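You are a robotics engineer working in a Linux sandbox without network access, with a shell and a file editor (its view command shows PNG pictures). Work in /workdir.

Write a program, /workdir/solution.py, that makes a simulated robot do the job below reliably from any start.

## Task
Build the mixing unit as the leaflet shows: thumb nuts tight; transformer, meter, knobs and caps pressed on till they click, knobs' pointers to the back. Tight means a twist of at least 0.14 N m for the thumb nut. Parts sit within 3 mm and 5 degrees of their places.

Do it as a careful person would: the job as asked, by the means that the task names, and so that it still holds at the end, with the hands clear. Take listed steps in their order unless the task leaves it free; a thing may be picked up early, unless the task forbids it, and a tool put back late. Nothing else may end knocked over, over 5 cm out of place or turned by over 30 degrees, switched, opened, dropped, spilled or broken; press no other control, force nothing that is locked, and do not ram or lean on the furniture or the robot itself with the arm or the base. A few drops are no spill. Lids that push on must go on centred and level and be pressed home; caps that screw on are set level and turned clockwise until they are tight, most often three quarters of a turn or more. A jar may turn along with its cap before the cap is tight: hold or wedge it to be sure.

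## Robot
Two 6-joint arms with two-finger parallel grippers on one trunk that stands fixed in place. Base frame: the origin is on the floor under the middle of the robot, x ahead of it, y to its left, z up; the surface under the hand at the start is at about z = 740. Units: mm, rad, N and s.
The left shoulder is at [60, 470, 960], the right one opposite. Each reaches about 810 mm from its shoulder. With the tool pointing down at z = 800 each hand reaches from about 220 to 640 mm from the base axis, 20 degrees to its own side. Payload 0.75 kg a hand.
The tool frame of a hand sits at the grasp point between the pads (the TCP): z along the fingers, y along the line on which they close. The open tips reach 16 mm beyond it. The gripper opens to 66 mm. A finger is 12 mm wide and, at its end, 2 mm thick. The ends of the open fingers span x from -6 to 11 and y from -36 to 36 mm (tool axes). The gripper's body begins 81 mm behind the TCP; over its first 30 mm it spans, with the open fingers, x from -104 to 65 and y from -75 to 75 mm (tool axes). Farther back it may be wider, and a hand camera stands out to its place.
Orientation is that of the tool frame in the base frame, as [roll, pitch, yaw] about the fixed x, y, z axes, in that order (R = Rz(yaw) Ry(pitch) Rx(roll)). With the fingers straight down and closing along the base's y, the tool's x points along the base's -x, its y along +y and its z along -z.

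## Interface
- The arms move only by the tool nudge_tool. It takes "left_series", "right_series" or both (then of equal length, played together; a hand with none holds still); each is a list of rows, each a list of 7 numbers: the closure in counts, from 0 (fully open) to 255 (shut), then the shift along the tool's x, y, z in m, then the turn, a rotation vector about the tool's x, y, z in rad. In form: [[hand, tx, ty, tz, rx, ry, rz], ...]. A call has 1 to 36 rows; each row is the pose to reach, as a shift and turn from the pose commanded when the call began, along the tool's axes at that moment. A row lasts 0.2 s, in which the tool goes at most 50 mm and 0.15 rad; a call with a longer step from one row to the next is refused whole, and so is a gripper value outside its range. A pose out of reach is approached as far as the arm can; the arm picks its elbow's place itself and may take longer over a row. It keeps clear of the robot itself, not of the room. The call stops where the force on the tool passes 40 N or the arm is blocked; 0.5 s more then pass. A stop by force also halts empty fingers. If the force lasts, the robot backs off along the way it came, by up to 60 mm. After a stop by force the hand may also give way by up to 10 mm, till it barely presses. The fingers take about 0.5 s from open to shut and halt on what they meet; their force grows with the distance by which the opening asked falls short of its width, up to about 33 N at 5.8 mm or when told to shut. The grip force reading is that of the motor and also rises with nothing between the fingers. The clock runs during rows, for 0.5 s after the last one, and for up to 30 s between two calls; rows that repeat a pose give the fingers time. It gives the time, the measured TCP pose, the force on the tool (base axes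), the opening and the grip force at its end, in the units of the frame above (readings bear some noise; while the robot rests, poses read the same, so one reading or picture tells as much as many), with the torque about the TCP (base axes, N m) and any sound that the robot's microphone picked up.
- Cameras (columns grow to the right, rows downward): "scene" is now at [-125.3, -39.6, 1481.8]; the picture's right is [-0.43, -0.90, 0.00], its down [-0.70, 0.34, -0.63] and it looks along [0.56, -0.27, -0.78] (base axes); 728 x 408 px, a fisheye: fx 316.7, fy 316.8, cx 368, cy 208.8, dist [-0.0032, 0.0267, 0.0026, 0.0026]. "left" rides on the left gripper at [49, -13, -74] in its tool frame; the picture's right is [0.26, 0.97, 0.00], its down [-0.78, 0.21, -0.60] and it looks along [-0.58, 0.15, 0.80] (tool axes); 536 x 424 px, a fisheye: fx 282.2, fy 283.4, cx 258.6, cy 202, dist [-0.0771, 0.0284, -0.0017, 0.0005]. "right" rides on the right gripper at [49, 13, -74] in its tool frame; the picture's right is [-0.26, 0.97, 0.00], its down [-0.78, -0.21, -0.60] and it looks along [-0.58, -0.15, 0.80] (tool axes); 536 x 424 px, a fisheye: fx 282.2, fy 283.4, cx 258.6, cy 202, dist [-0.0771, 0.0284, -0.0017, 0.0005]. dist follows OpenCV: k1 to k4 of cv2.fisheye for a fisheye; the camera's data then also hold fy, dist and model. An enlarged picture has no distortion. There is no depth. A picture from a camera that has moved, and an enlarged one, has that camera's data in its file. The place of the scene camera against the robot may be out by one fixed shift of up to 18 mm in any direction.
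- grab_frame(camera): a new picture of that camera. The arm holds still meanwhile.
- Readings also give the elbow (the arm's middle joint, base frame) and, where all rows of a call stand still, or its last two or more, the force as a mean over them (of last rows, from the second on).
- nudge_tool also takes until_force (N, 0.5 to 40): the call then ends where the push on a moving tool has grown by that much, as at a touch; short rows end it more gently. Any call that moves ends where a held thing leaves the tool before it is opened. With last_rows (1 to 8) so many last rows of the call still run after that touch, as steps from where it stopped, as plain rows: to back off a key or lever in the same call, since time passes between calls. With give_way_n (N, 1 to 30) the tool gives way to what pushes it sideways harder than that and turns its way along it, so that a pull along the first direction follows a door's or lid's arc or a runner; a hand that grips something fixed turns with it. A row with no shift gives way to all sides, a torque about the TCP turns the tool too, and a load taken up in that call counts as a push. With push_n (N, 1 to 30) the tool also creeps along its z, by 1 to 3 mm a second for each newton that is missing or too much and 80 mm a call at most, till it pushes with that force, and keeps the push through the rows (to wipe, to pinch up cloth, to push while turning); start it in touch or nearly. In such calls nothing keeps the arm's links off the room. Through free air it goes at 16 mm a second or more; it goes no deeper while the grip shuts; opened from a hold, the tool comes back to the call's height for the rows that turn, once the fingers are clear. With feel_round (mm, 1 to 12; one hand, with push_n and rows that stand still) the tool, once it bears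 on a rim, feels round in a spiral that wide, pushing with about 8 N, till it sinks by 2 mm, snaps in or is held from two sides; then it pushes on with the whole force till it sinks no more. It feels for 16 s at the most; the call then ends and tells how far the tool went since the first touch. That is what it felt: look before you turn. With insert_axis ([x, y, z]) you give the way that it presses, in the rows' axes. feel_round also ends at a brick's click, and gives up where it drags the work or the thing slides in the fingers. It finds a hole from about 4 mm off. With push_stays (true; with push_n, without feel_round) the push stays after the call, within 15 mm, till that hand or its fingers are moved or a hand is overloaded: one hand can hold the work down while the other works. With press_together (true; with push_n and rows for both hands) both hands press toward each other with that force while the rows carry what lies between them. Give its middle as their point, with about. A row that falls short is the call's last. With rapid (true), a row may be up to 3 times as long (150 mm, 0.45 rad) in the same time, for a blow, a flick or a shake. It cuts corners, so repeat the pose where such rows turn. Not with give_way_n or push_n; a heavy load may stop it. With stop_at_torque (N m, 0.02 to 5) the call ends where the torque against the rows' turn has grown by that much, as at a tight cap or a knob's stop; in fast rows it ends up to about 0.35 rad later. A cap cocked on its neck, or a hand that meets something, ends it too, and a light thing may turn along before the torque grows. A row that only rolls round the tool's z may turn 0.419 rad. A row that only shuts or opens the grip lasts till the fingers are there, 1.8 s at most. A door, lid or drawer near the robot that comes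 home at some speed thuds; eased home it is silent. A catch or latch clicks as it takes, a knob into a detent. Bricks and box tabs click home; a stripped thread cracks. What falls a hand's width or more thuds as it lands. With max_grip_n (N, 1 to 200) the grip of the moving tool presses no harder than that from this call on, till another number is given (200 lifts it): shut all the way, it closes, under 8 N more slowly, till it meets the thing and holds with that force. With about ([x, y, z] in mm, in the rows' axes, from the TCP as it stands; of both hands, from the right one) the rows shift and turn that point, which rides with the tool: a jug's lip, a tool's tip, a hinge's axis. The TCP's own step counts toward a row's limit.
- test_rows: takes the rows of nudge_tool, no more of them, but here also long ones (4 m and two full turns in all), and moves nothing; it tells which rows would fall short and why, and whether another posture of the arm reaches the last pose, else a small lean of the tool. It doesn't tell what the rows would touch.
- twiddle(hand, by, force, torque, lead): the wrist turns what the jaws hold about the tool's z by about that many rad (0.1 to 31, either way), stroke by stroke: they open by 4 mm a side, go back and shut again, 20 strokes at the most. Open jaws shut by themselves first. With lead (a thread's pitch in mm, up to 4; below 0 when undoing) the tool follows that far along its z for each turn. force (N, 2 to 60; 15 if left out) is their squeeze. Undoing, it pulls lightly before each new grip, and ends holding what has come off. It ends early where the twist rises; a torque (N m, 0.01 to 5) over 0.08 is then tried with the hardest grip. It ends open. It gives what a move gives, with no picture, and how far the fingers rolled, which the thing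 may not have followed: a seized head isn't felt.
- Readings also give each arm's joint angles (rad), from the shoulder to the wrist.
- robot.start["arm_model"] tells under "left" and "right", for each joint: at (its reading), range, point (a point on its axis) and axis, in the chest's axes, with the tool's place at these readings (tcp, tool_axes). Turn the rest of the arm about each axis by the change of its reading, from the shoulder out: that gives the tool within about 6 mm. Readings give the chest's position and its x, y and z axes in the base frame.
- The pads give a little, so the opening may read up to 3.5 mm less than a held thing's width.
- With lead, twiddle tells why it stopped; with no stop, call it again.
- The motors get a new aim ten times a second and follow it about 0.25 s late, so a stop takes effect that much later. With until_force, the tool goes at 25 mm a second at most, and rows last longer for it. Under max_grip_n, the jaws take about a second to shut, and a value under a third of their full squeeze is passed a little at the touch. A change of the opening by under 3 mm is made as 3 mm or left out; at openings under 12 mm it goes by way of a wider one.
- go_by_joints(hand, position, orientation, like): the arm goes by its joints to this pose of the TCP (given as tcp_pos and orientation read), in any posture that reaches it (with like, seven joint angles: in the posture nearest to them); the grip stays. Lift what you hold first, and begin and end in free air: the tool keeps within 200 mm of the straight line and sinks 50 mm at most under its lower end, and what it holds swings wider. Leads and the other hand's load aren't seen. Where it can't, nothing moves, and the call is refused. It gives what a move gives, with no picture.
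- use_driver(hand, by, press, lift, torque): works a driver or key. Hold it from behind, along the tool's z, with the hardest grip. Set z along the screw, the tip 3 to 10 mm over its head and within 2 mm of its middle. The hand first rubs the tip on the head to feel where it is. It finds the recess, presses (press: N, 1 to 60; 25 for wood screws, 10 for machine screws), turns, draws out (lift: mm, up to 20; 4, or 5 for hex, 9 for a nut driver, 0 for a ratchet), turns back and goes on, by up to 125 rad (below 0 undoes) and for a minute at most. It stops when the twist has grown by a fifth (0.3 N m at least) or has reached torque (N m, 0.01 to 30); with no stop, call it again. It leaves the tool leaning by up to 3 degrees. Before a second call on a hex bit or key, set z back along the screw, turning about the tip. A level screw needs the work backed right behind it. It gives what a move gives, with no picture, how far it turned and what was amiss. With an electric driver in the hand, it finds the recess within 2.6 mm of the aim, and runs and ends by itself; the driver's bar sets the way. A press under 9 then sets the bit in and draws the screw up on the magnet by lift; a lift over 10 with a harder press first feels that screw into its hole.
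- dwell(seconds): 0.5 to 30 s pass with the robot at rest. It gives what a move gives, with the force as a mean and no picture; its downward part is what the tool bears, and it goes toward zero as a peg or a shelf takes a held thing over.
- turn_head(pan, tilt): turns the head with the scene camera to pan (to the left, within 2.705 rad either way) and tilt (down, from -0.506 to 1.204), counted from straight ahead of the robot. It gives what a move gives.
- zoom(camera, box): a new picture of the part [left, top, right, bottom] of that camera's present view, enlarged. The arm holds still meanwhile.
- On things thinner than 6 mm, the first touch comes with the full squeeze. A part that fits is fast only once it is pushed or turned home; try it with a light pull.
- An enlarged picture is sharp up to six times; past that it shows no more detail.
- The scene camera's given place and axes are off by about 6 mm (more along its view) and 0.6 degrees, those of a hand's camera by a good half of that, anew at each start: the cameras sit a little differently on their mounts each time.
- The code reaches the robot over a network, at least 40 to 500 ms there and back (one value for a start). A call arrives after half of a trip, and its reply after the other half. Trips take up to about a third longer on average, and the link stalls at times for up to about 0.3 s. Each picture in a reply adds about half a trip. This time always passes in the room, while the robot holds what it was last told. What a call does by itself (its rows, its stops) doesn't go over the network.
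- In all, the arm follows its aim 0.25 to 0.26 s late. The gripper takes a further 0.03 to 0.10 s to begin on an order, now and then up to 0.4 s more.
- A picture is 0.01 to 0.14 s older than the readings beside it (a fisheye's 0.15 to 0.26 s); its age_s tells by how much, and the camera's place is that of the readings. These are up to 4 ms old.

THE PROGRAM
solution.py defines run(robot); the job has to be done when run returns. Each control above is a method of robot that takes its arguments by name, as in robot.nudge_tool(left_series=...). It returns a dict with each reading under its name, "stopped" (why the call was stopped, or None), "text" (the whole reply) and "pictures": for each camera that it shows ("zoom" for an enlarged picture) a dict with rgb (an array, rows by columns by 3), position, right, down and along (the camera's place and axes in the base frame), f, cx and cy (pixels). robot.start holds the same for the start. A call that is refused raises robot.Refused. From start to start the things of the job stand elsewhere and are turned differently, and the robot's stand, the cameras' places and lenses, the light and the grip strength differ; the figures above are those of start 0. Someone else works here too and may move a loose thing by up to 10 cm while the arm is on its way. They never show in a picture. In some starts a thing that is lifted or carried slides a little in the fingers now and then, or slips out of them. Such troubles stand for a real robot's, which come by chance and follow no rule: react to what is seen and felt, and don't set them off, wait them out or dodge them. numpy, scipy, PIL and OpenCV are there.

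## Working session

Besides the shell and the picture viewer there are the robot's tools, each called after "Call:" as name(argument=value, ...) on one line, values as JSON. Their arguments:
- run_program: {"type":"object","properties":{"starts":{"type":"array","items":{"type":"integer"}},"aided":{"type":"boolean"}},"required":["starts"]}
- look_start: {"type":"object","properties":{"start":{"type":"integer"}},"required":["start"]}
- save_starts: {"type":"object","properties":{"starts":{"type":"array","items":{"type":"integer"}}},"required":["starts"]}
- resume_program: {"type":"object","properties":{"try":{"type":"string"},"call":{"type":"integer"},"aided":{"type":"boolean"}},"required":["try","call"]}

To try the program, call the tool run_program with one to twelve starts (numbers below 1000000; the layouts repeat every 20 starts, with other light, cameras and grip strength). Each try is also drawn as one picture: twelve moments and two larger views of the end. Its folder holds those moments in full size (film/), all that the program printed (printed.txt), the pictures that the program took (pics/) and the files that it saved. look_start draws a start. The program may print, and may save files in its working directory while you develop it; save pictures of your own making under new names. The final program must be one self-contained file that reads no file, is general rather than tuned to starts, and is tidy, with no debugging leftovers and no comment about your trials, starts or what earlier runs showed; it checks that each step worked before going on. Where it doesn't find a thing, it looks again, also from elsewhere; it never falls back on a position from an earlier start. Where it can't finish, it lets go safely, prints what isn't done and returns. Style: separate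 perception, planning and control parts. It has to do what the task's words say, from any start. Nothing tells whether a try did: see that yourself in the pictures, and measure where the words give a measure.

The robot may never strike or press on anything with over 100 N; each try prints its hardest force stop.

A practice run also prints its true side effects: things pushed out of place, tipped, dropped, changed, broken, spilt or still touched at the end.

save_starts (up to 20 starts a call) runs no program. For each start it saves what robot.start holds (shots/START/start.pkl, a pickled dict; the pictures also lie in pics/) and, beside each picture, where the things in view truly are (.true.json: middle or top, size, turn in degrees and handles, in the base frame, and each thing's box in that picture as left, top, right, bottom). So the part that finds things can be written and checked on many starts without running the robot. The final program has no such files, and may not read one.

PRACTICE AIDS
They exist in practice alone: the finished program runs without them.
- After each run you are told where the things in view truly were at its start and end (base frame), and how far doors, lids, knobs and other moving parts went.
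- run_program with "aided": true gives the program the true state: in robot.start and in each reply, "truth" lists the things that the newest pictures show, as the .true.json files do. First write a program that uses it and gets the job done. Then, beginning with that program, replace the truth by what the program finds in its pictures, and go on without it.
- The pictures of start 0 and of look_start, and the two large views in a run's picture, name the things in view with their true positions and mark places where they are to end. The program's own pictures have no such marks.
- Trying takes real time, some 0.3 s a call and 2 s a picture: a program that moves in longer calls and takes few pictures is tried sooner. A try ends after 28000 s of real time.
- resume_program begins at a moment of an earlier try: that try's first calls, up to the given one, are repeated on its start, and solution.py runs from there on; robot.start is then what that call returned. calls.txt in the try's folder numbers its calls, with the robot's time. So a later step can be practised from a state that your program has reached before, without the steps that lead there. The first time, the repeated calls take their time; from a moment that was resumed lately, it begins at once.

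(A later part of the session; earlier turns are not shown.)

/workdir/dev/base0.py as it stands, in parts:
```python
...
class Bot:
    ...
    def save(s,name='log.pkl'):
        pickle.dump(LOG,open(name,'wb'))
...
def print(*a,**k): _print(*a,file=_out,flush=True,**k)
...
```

View /tmp/r106.png

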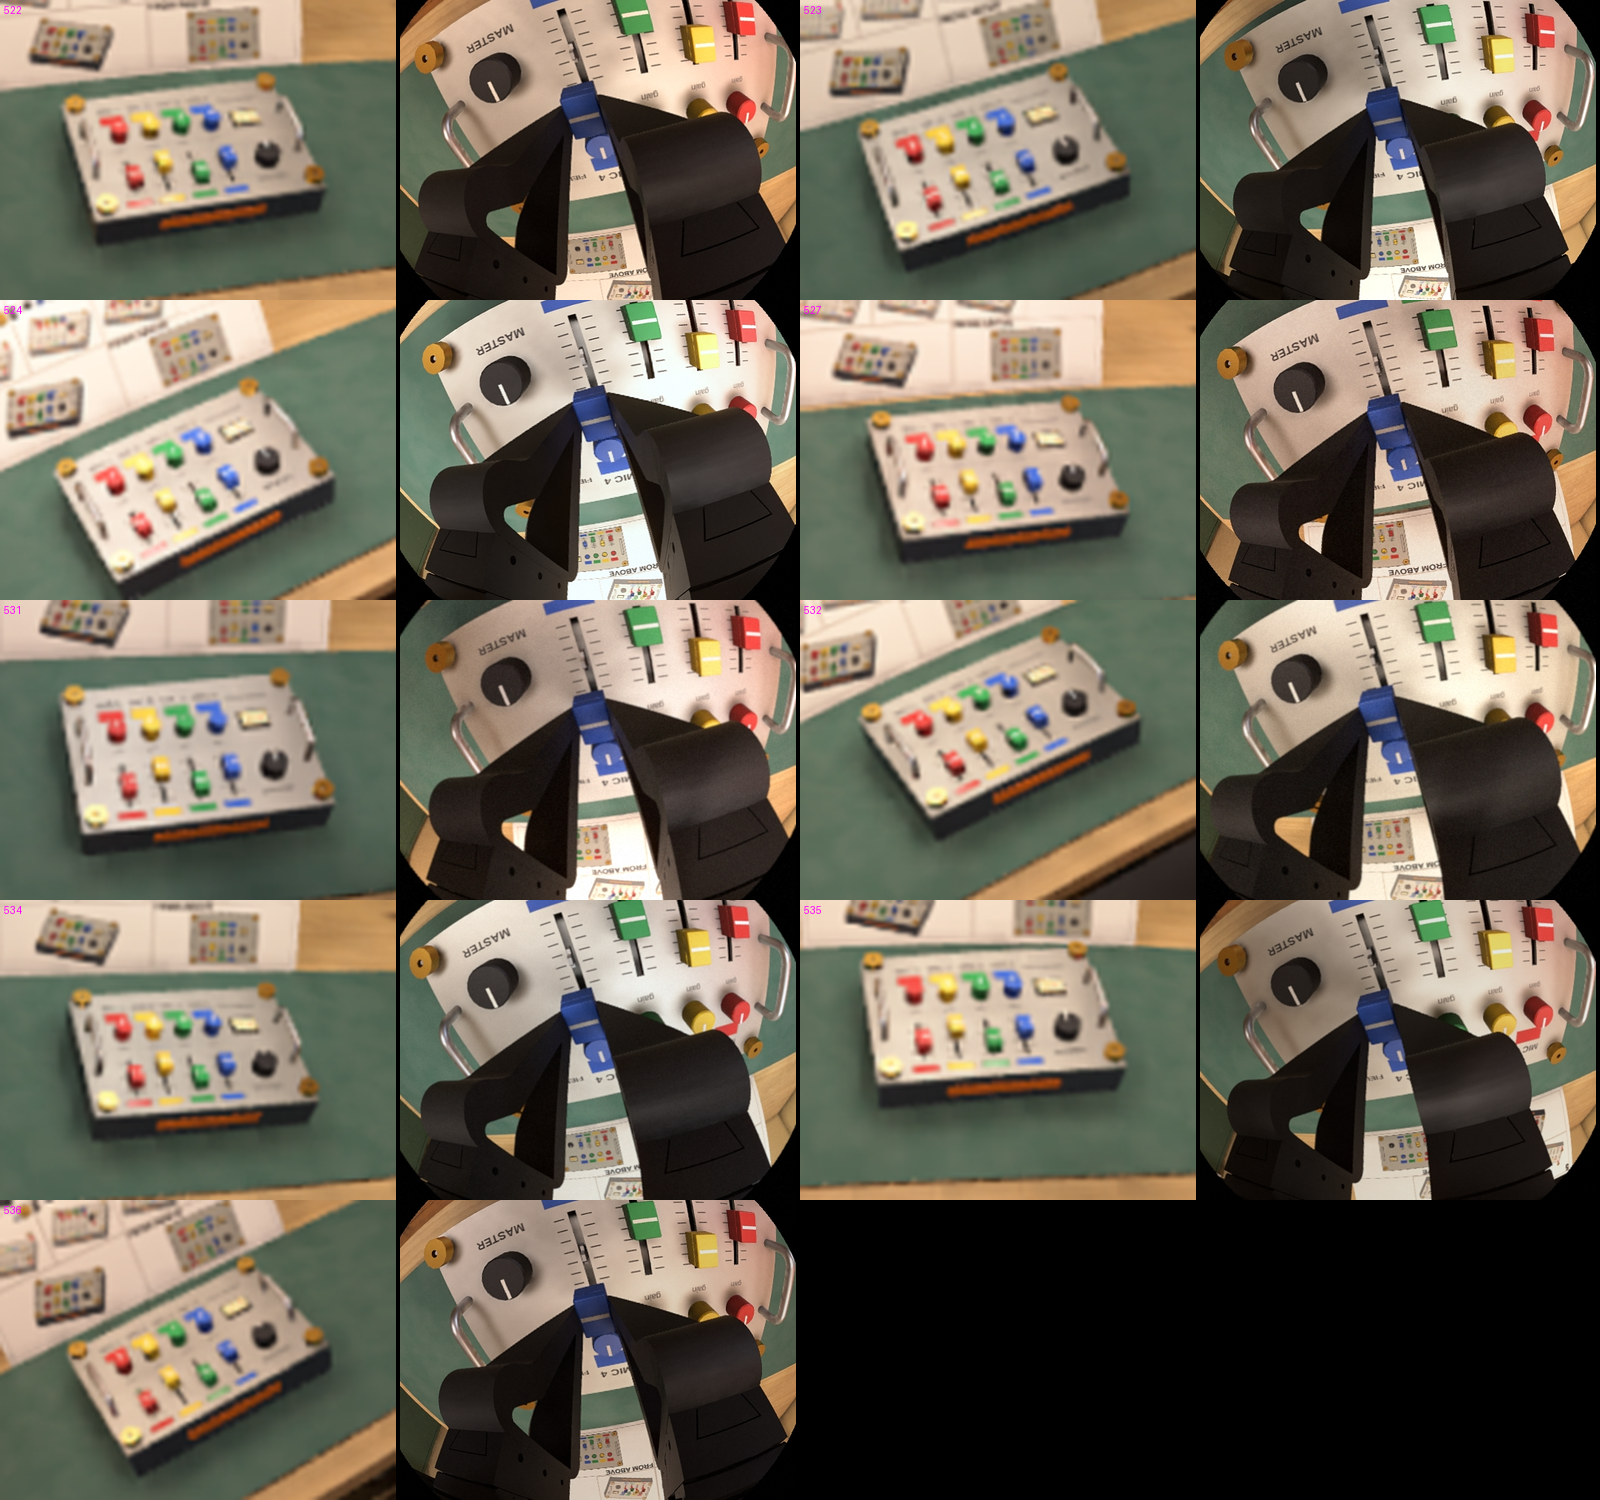

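View /workdir/runs/064_start539/film.png

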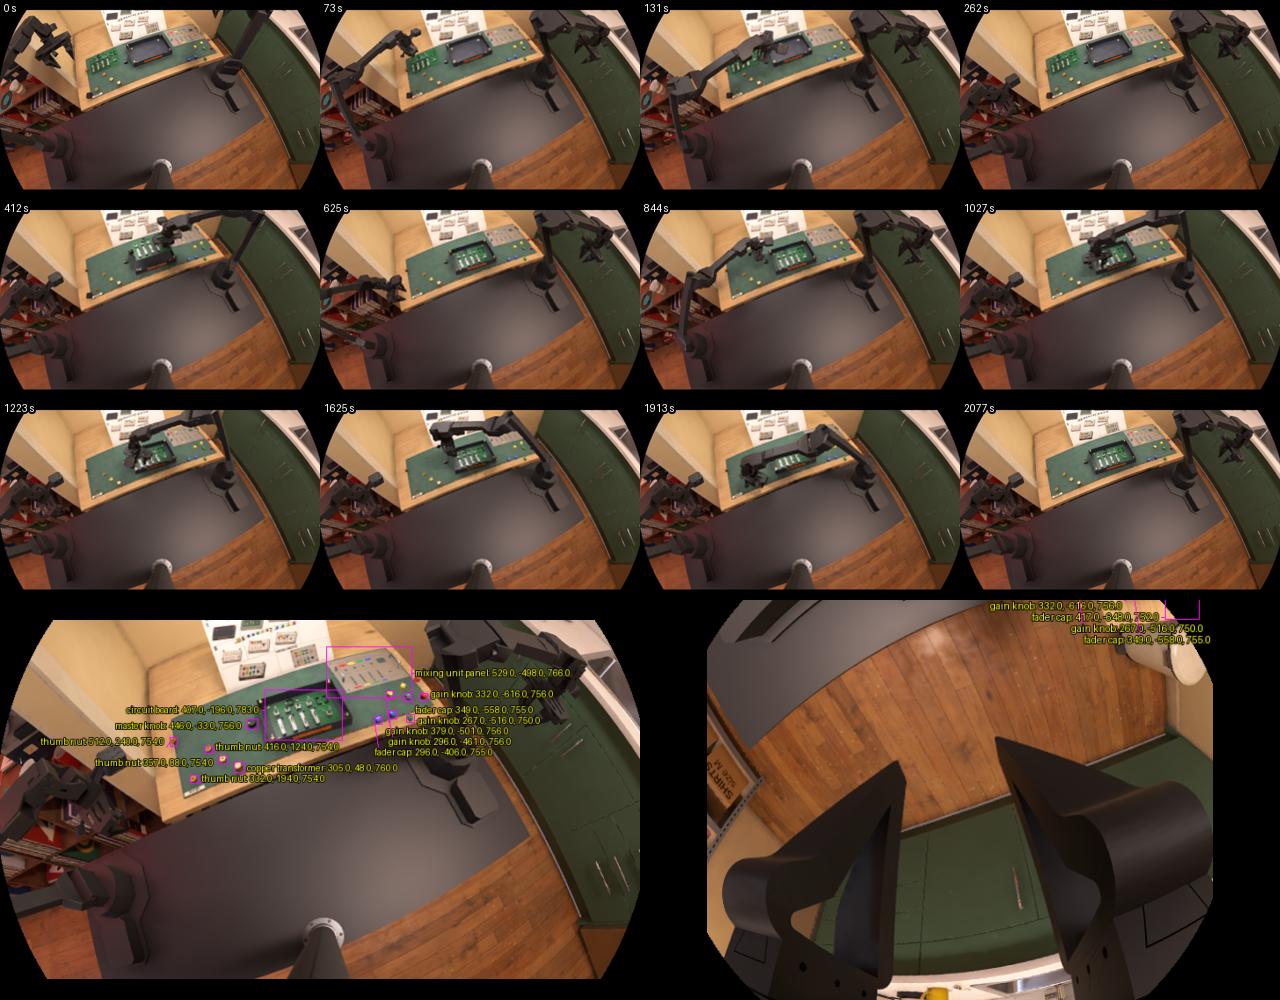

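```bash
cd /workdir && python3 - <<'E'
from PIL import Image, ImageDraw
import glob,os
n=lambda f:int(os.path.basename(f).split('_')[0])
fs=sorted(glob.glob('runs/064_start539/pics/*.png'),key=n)
tiles=[('539',f) for f in fs if 258<=n(f)<=297][:24]
for s in (524,531):
    fs=sorted(glob.glob(f'runs/064_start{s}/pics/*.png'),key=n)
    sc=[i for i,f in enumerate(fs) if 'scene' in f]
    surveys=[i for i in sc if n(fs[i])>100 and all('zoom' in g for g in fs[i+1:i+5])]
    print(s,[n(fs[i]) for i in surveys])
    for i in surveys[:7]:
        prev=[g for g in fs[:i] if 'right' in g or 'left' in g][-1]
        nxt=[g for g in fs[i:] if 'right' in g or 'left' in g][0]
        tiles+=[(str(s),prev),(str(s),fs[i+2]),(str(s),fs[i+3]),(str(s),nxt)]
cols=8;w,h=200,170
W=Image.new('RGB',(cols*w,((len(tiles)+cols-1)//cols)*h))
for i,(s,f) in enumerate(tiles):
    im=Image.open(f).convert('RGB').resize((w,h),Image.LANCZOS)
    ImageDraw.Draw(im).text((2,2),s+' '+os.path.basename(f)[:-4],fill=(255,0,255))
    W.paste(im,((i%cols)*w,(i//cols)*h))
W.save('/tmp/r107.png');print(W.size)
E
awk '$1>=232 && $1<=256 {printf "%s:%s:%s ", $1,$2,substr($4,1,5)}' runs/064_start539/calls.txt; echo; cmp solution.py backup/final_064.py && cmp solution.py runs/064_start539/solution.py && echo same; grep -n "^import\|^from" solution.py; grep -nE "open\(|pickle|truth|/workdir" solution.py | head
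```

```text
524 [138, 763]
531 [141, 175, 671, 703, 752, 960]
(1600, 1190)
232:513.4:nudge 233:514.0:grab_ 234:514.8:zoom 235:518.1:go_by 236:526.1:nudge 237:528.0:nudge 238:528.5:grab_ 239:529.3:zoom 240:532.1:nudge 241:534.1:nudge 242:536.0:nudge 243:537.8:nudge 244:540.3:nudge 245:540.7:grab_ 246:541.5:grab_ 247:542.2:zoom 248:544.4:go_by 249:546.8:nudge 250:548.1:go_by 251:553.6:nudge 252:554.2:grab_ 253:554.9:zoom 254:555.7:zoom 255:556.4:zoom 256:557.2:zoom 
same
1:import copy
2:import heapq
3:from collections import Counter, namedtuple
4:from contextlib import suppress
5:from functools import cached_property, partial, reduce
6:from itertools import chain, islice
8:import cv2
9:import numpy as np
10:from scipy.spatial import ConvexHull
11:from scipy.spatial.transform import Rotation
880:    """The errors between an arm's readings and the truth: of its foot, its joints, its sag and its hand."""
```

View /tmp/r107.png

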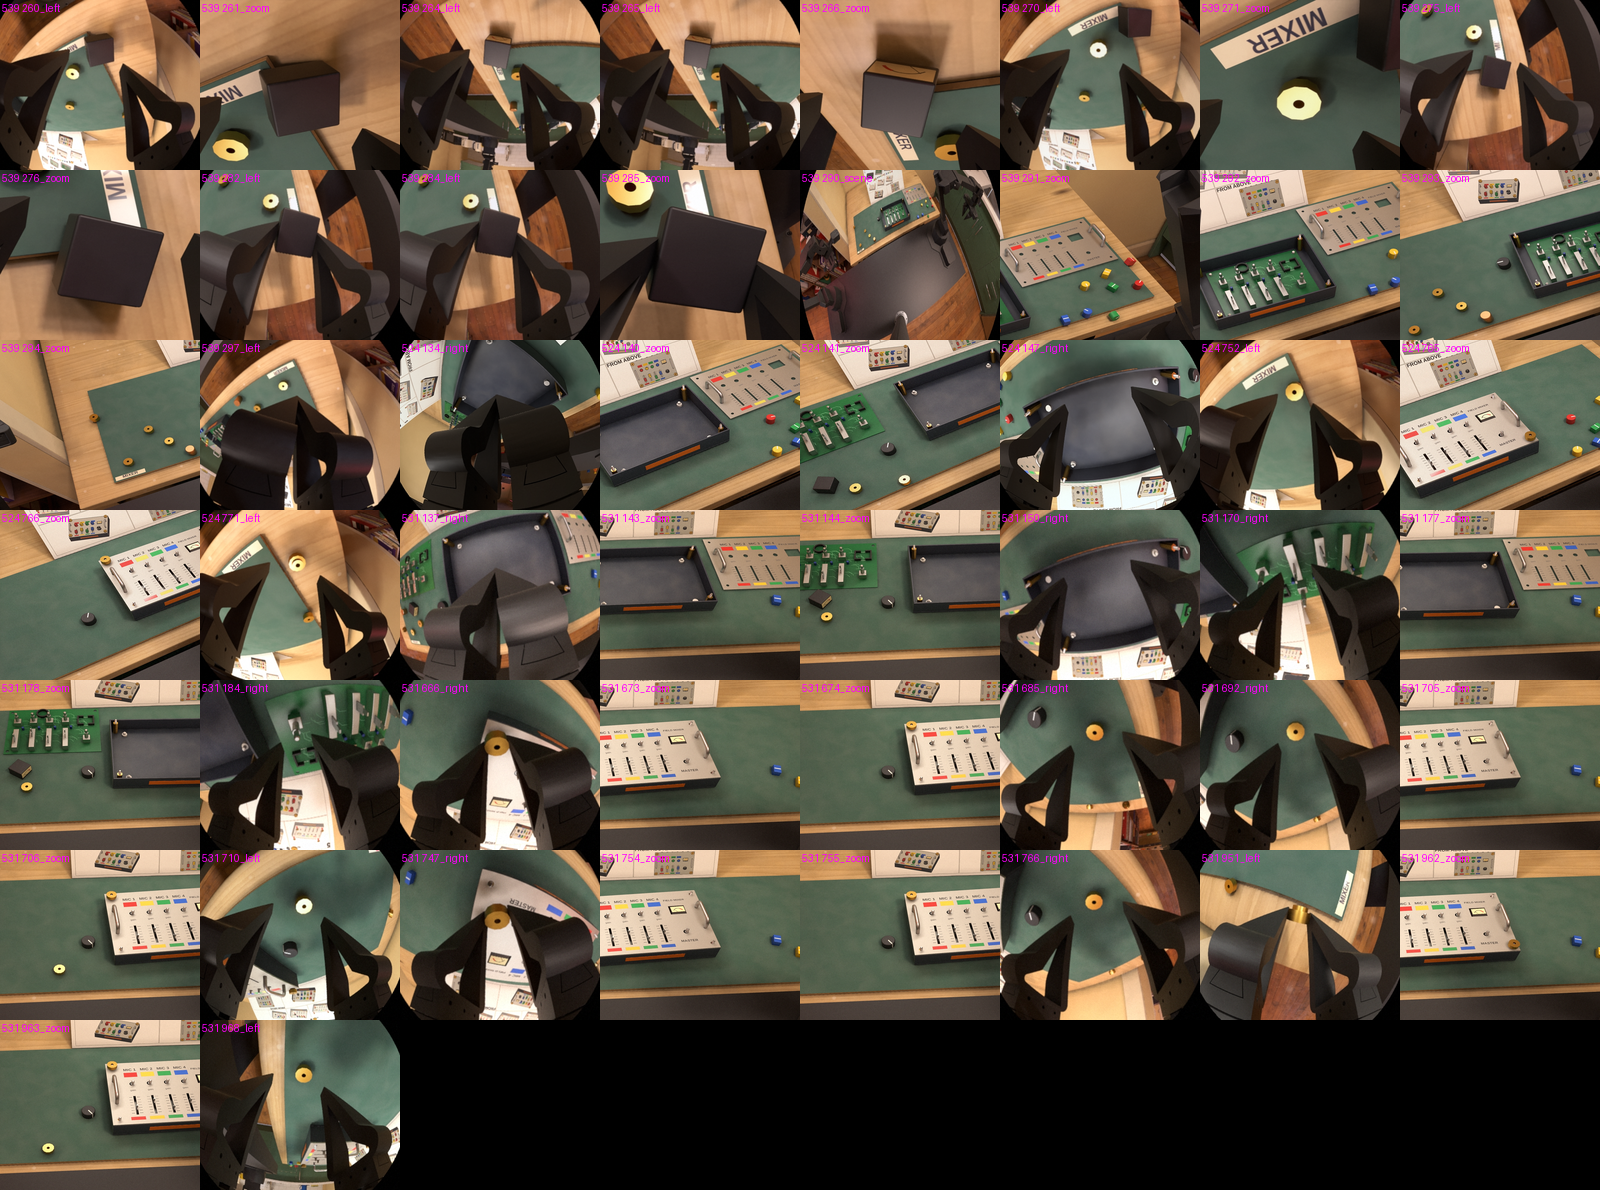

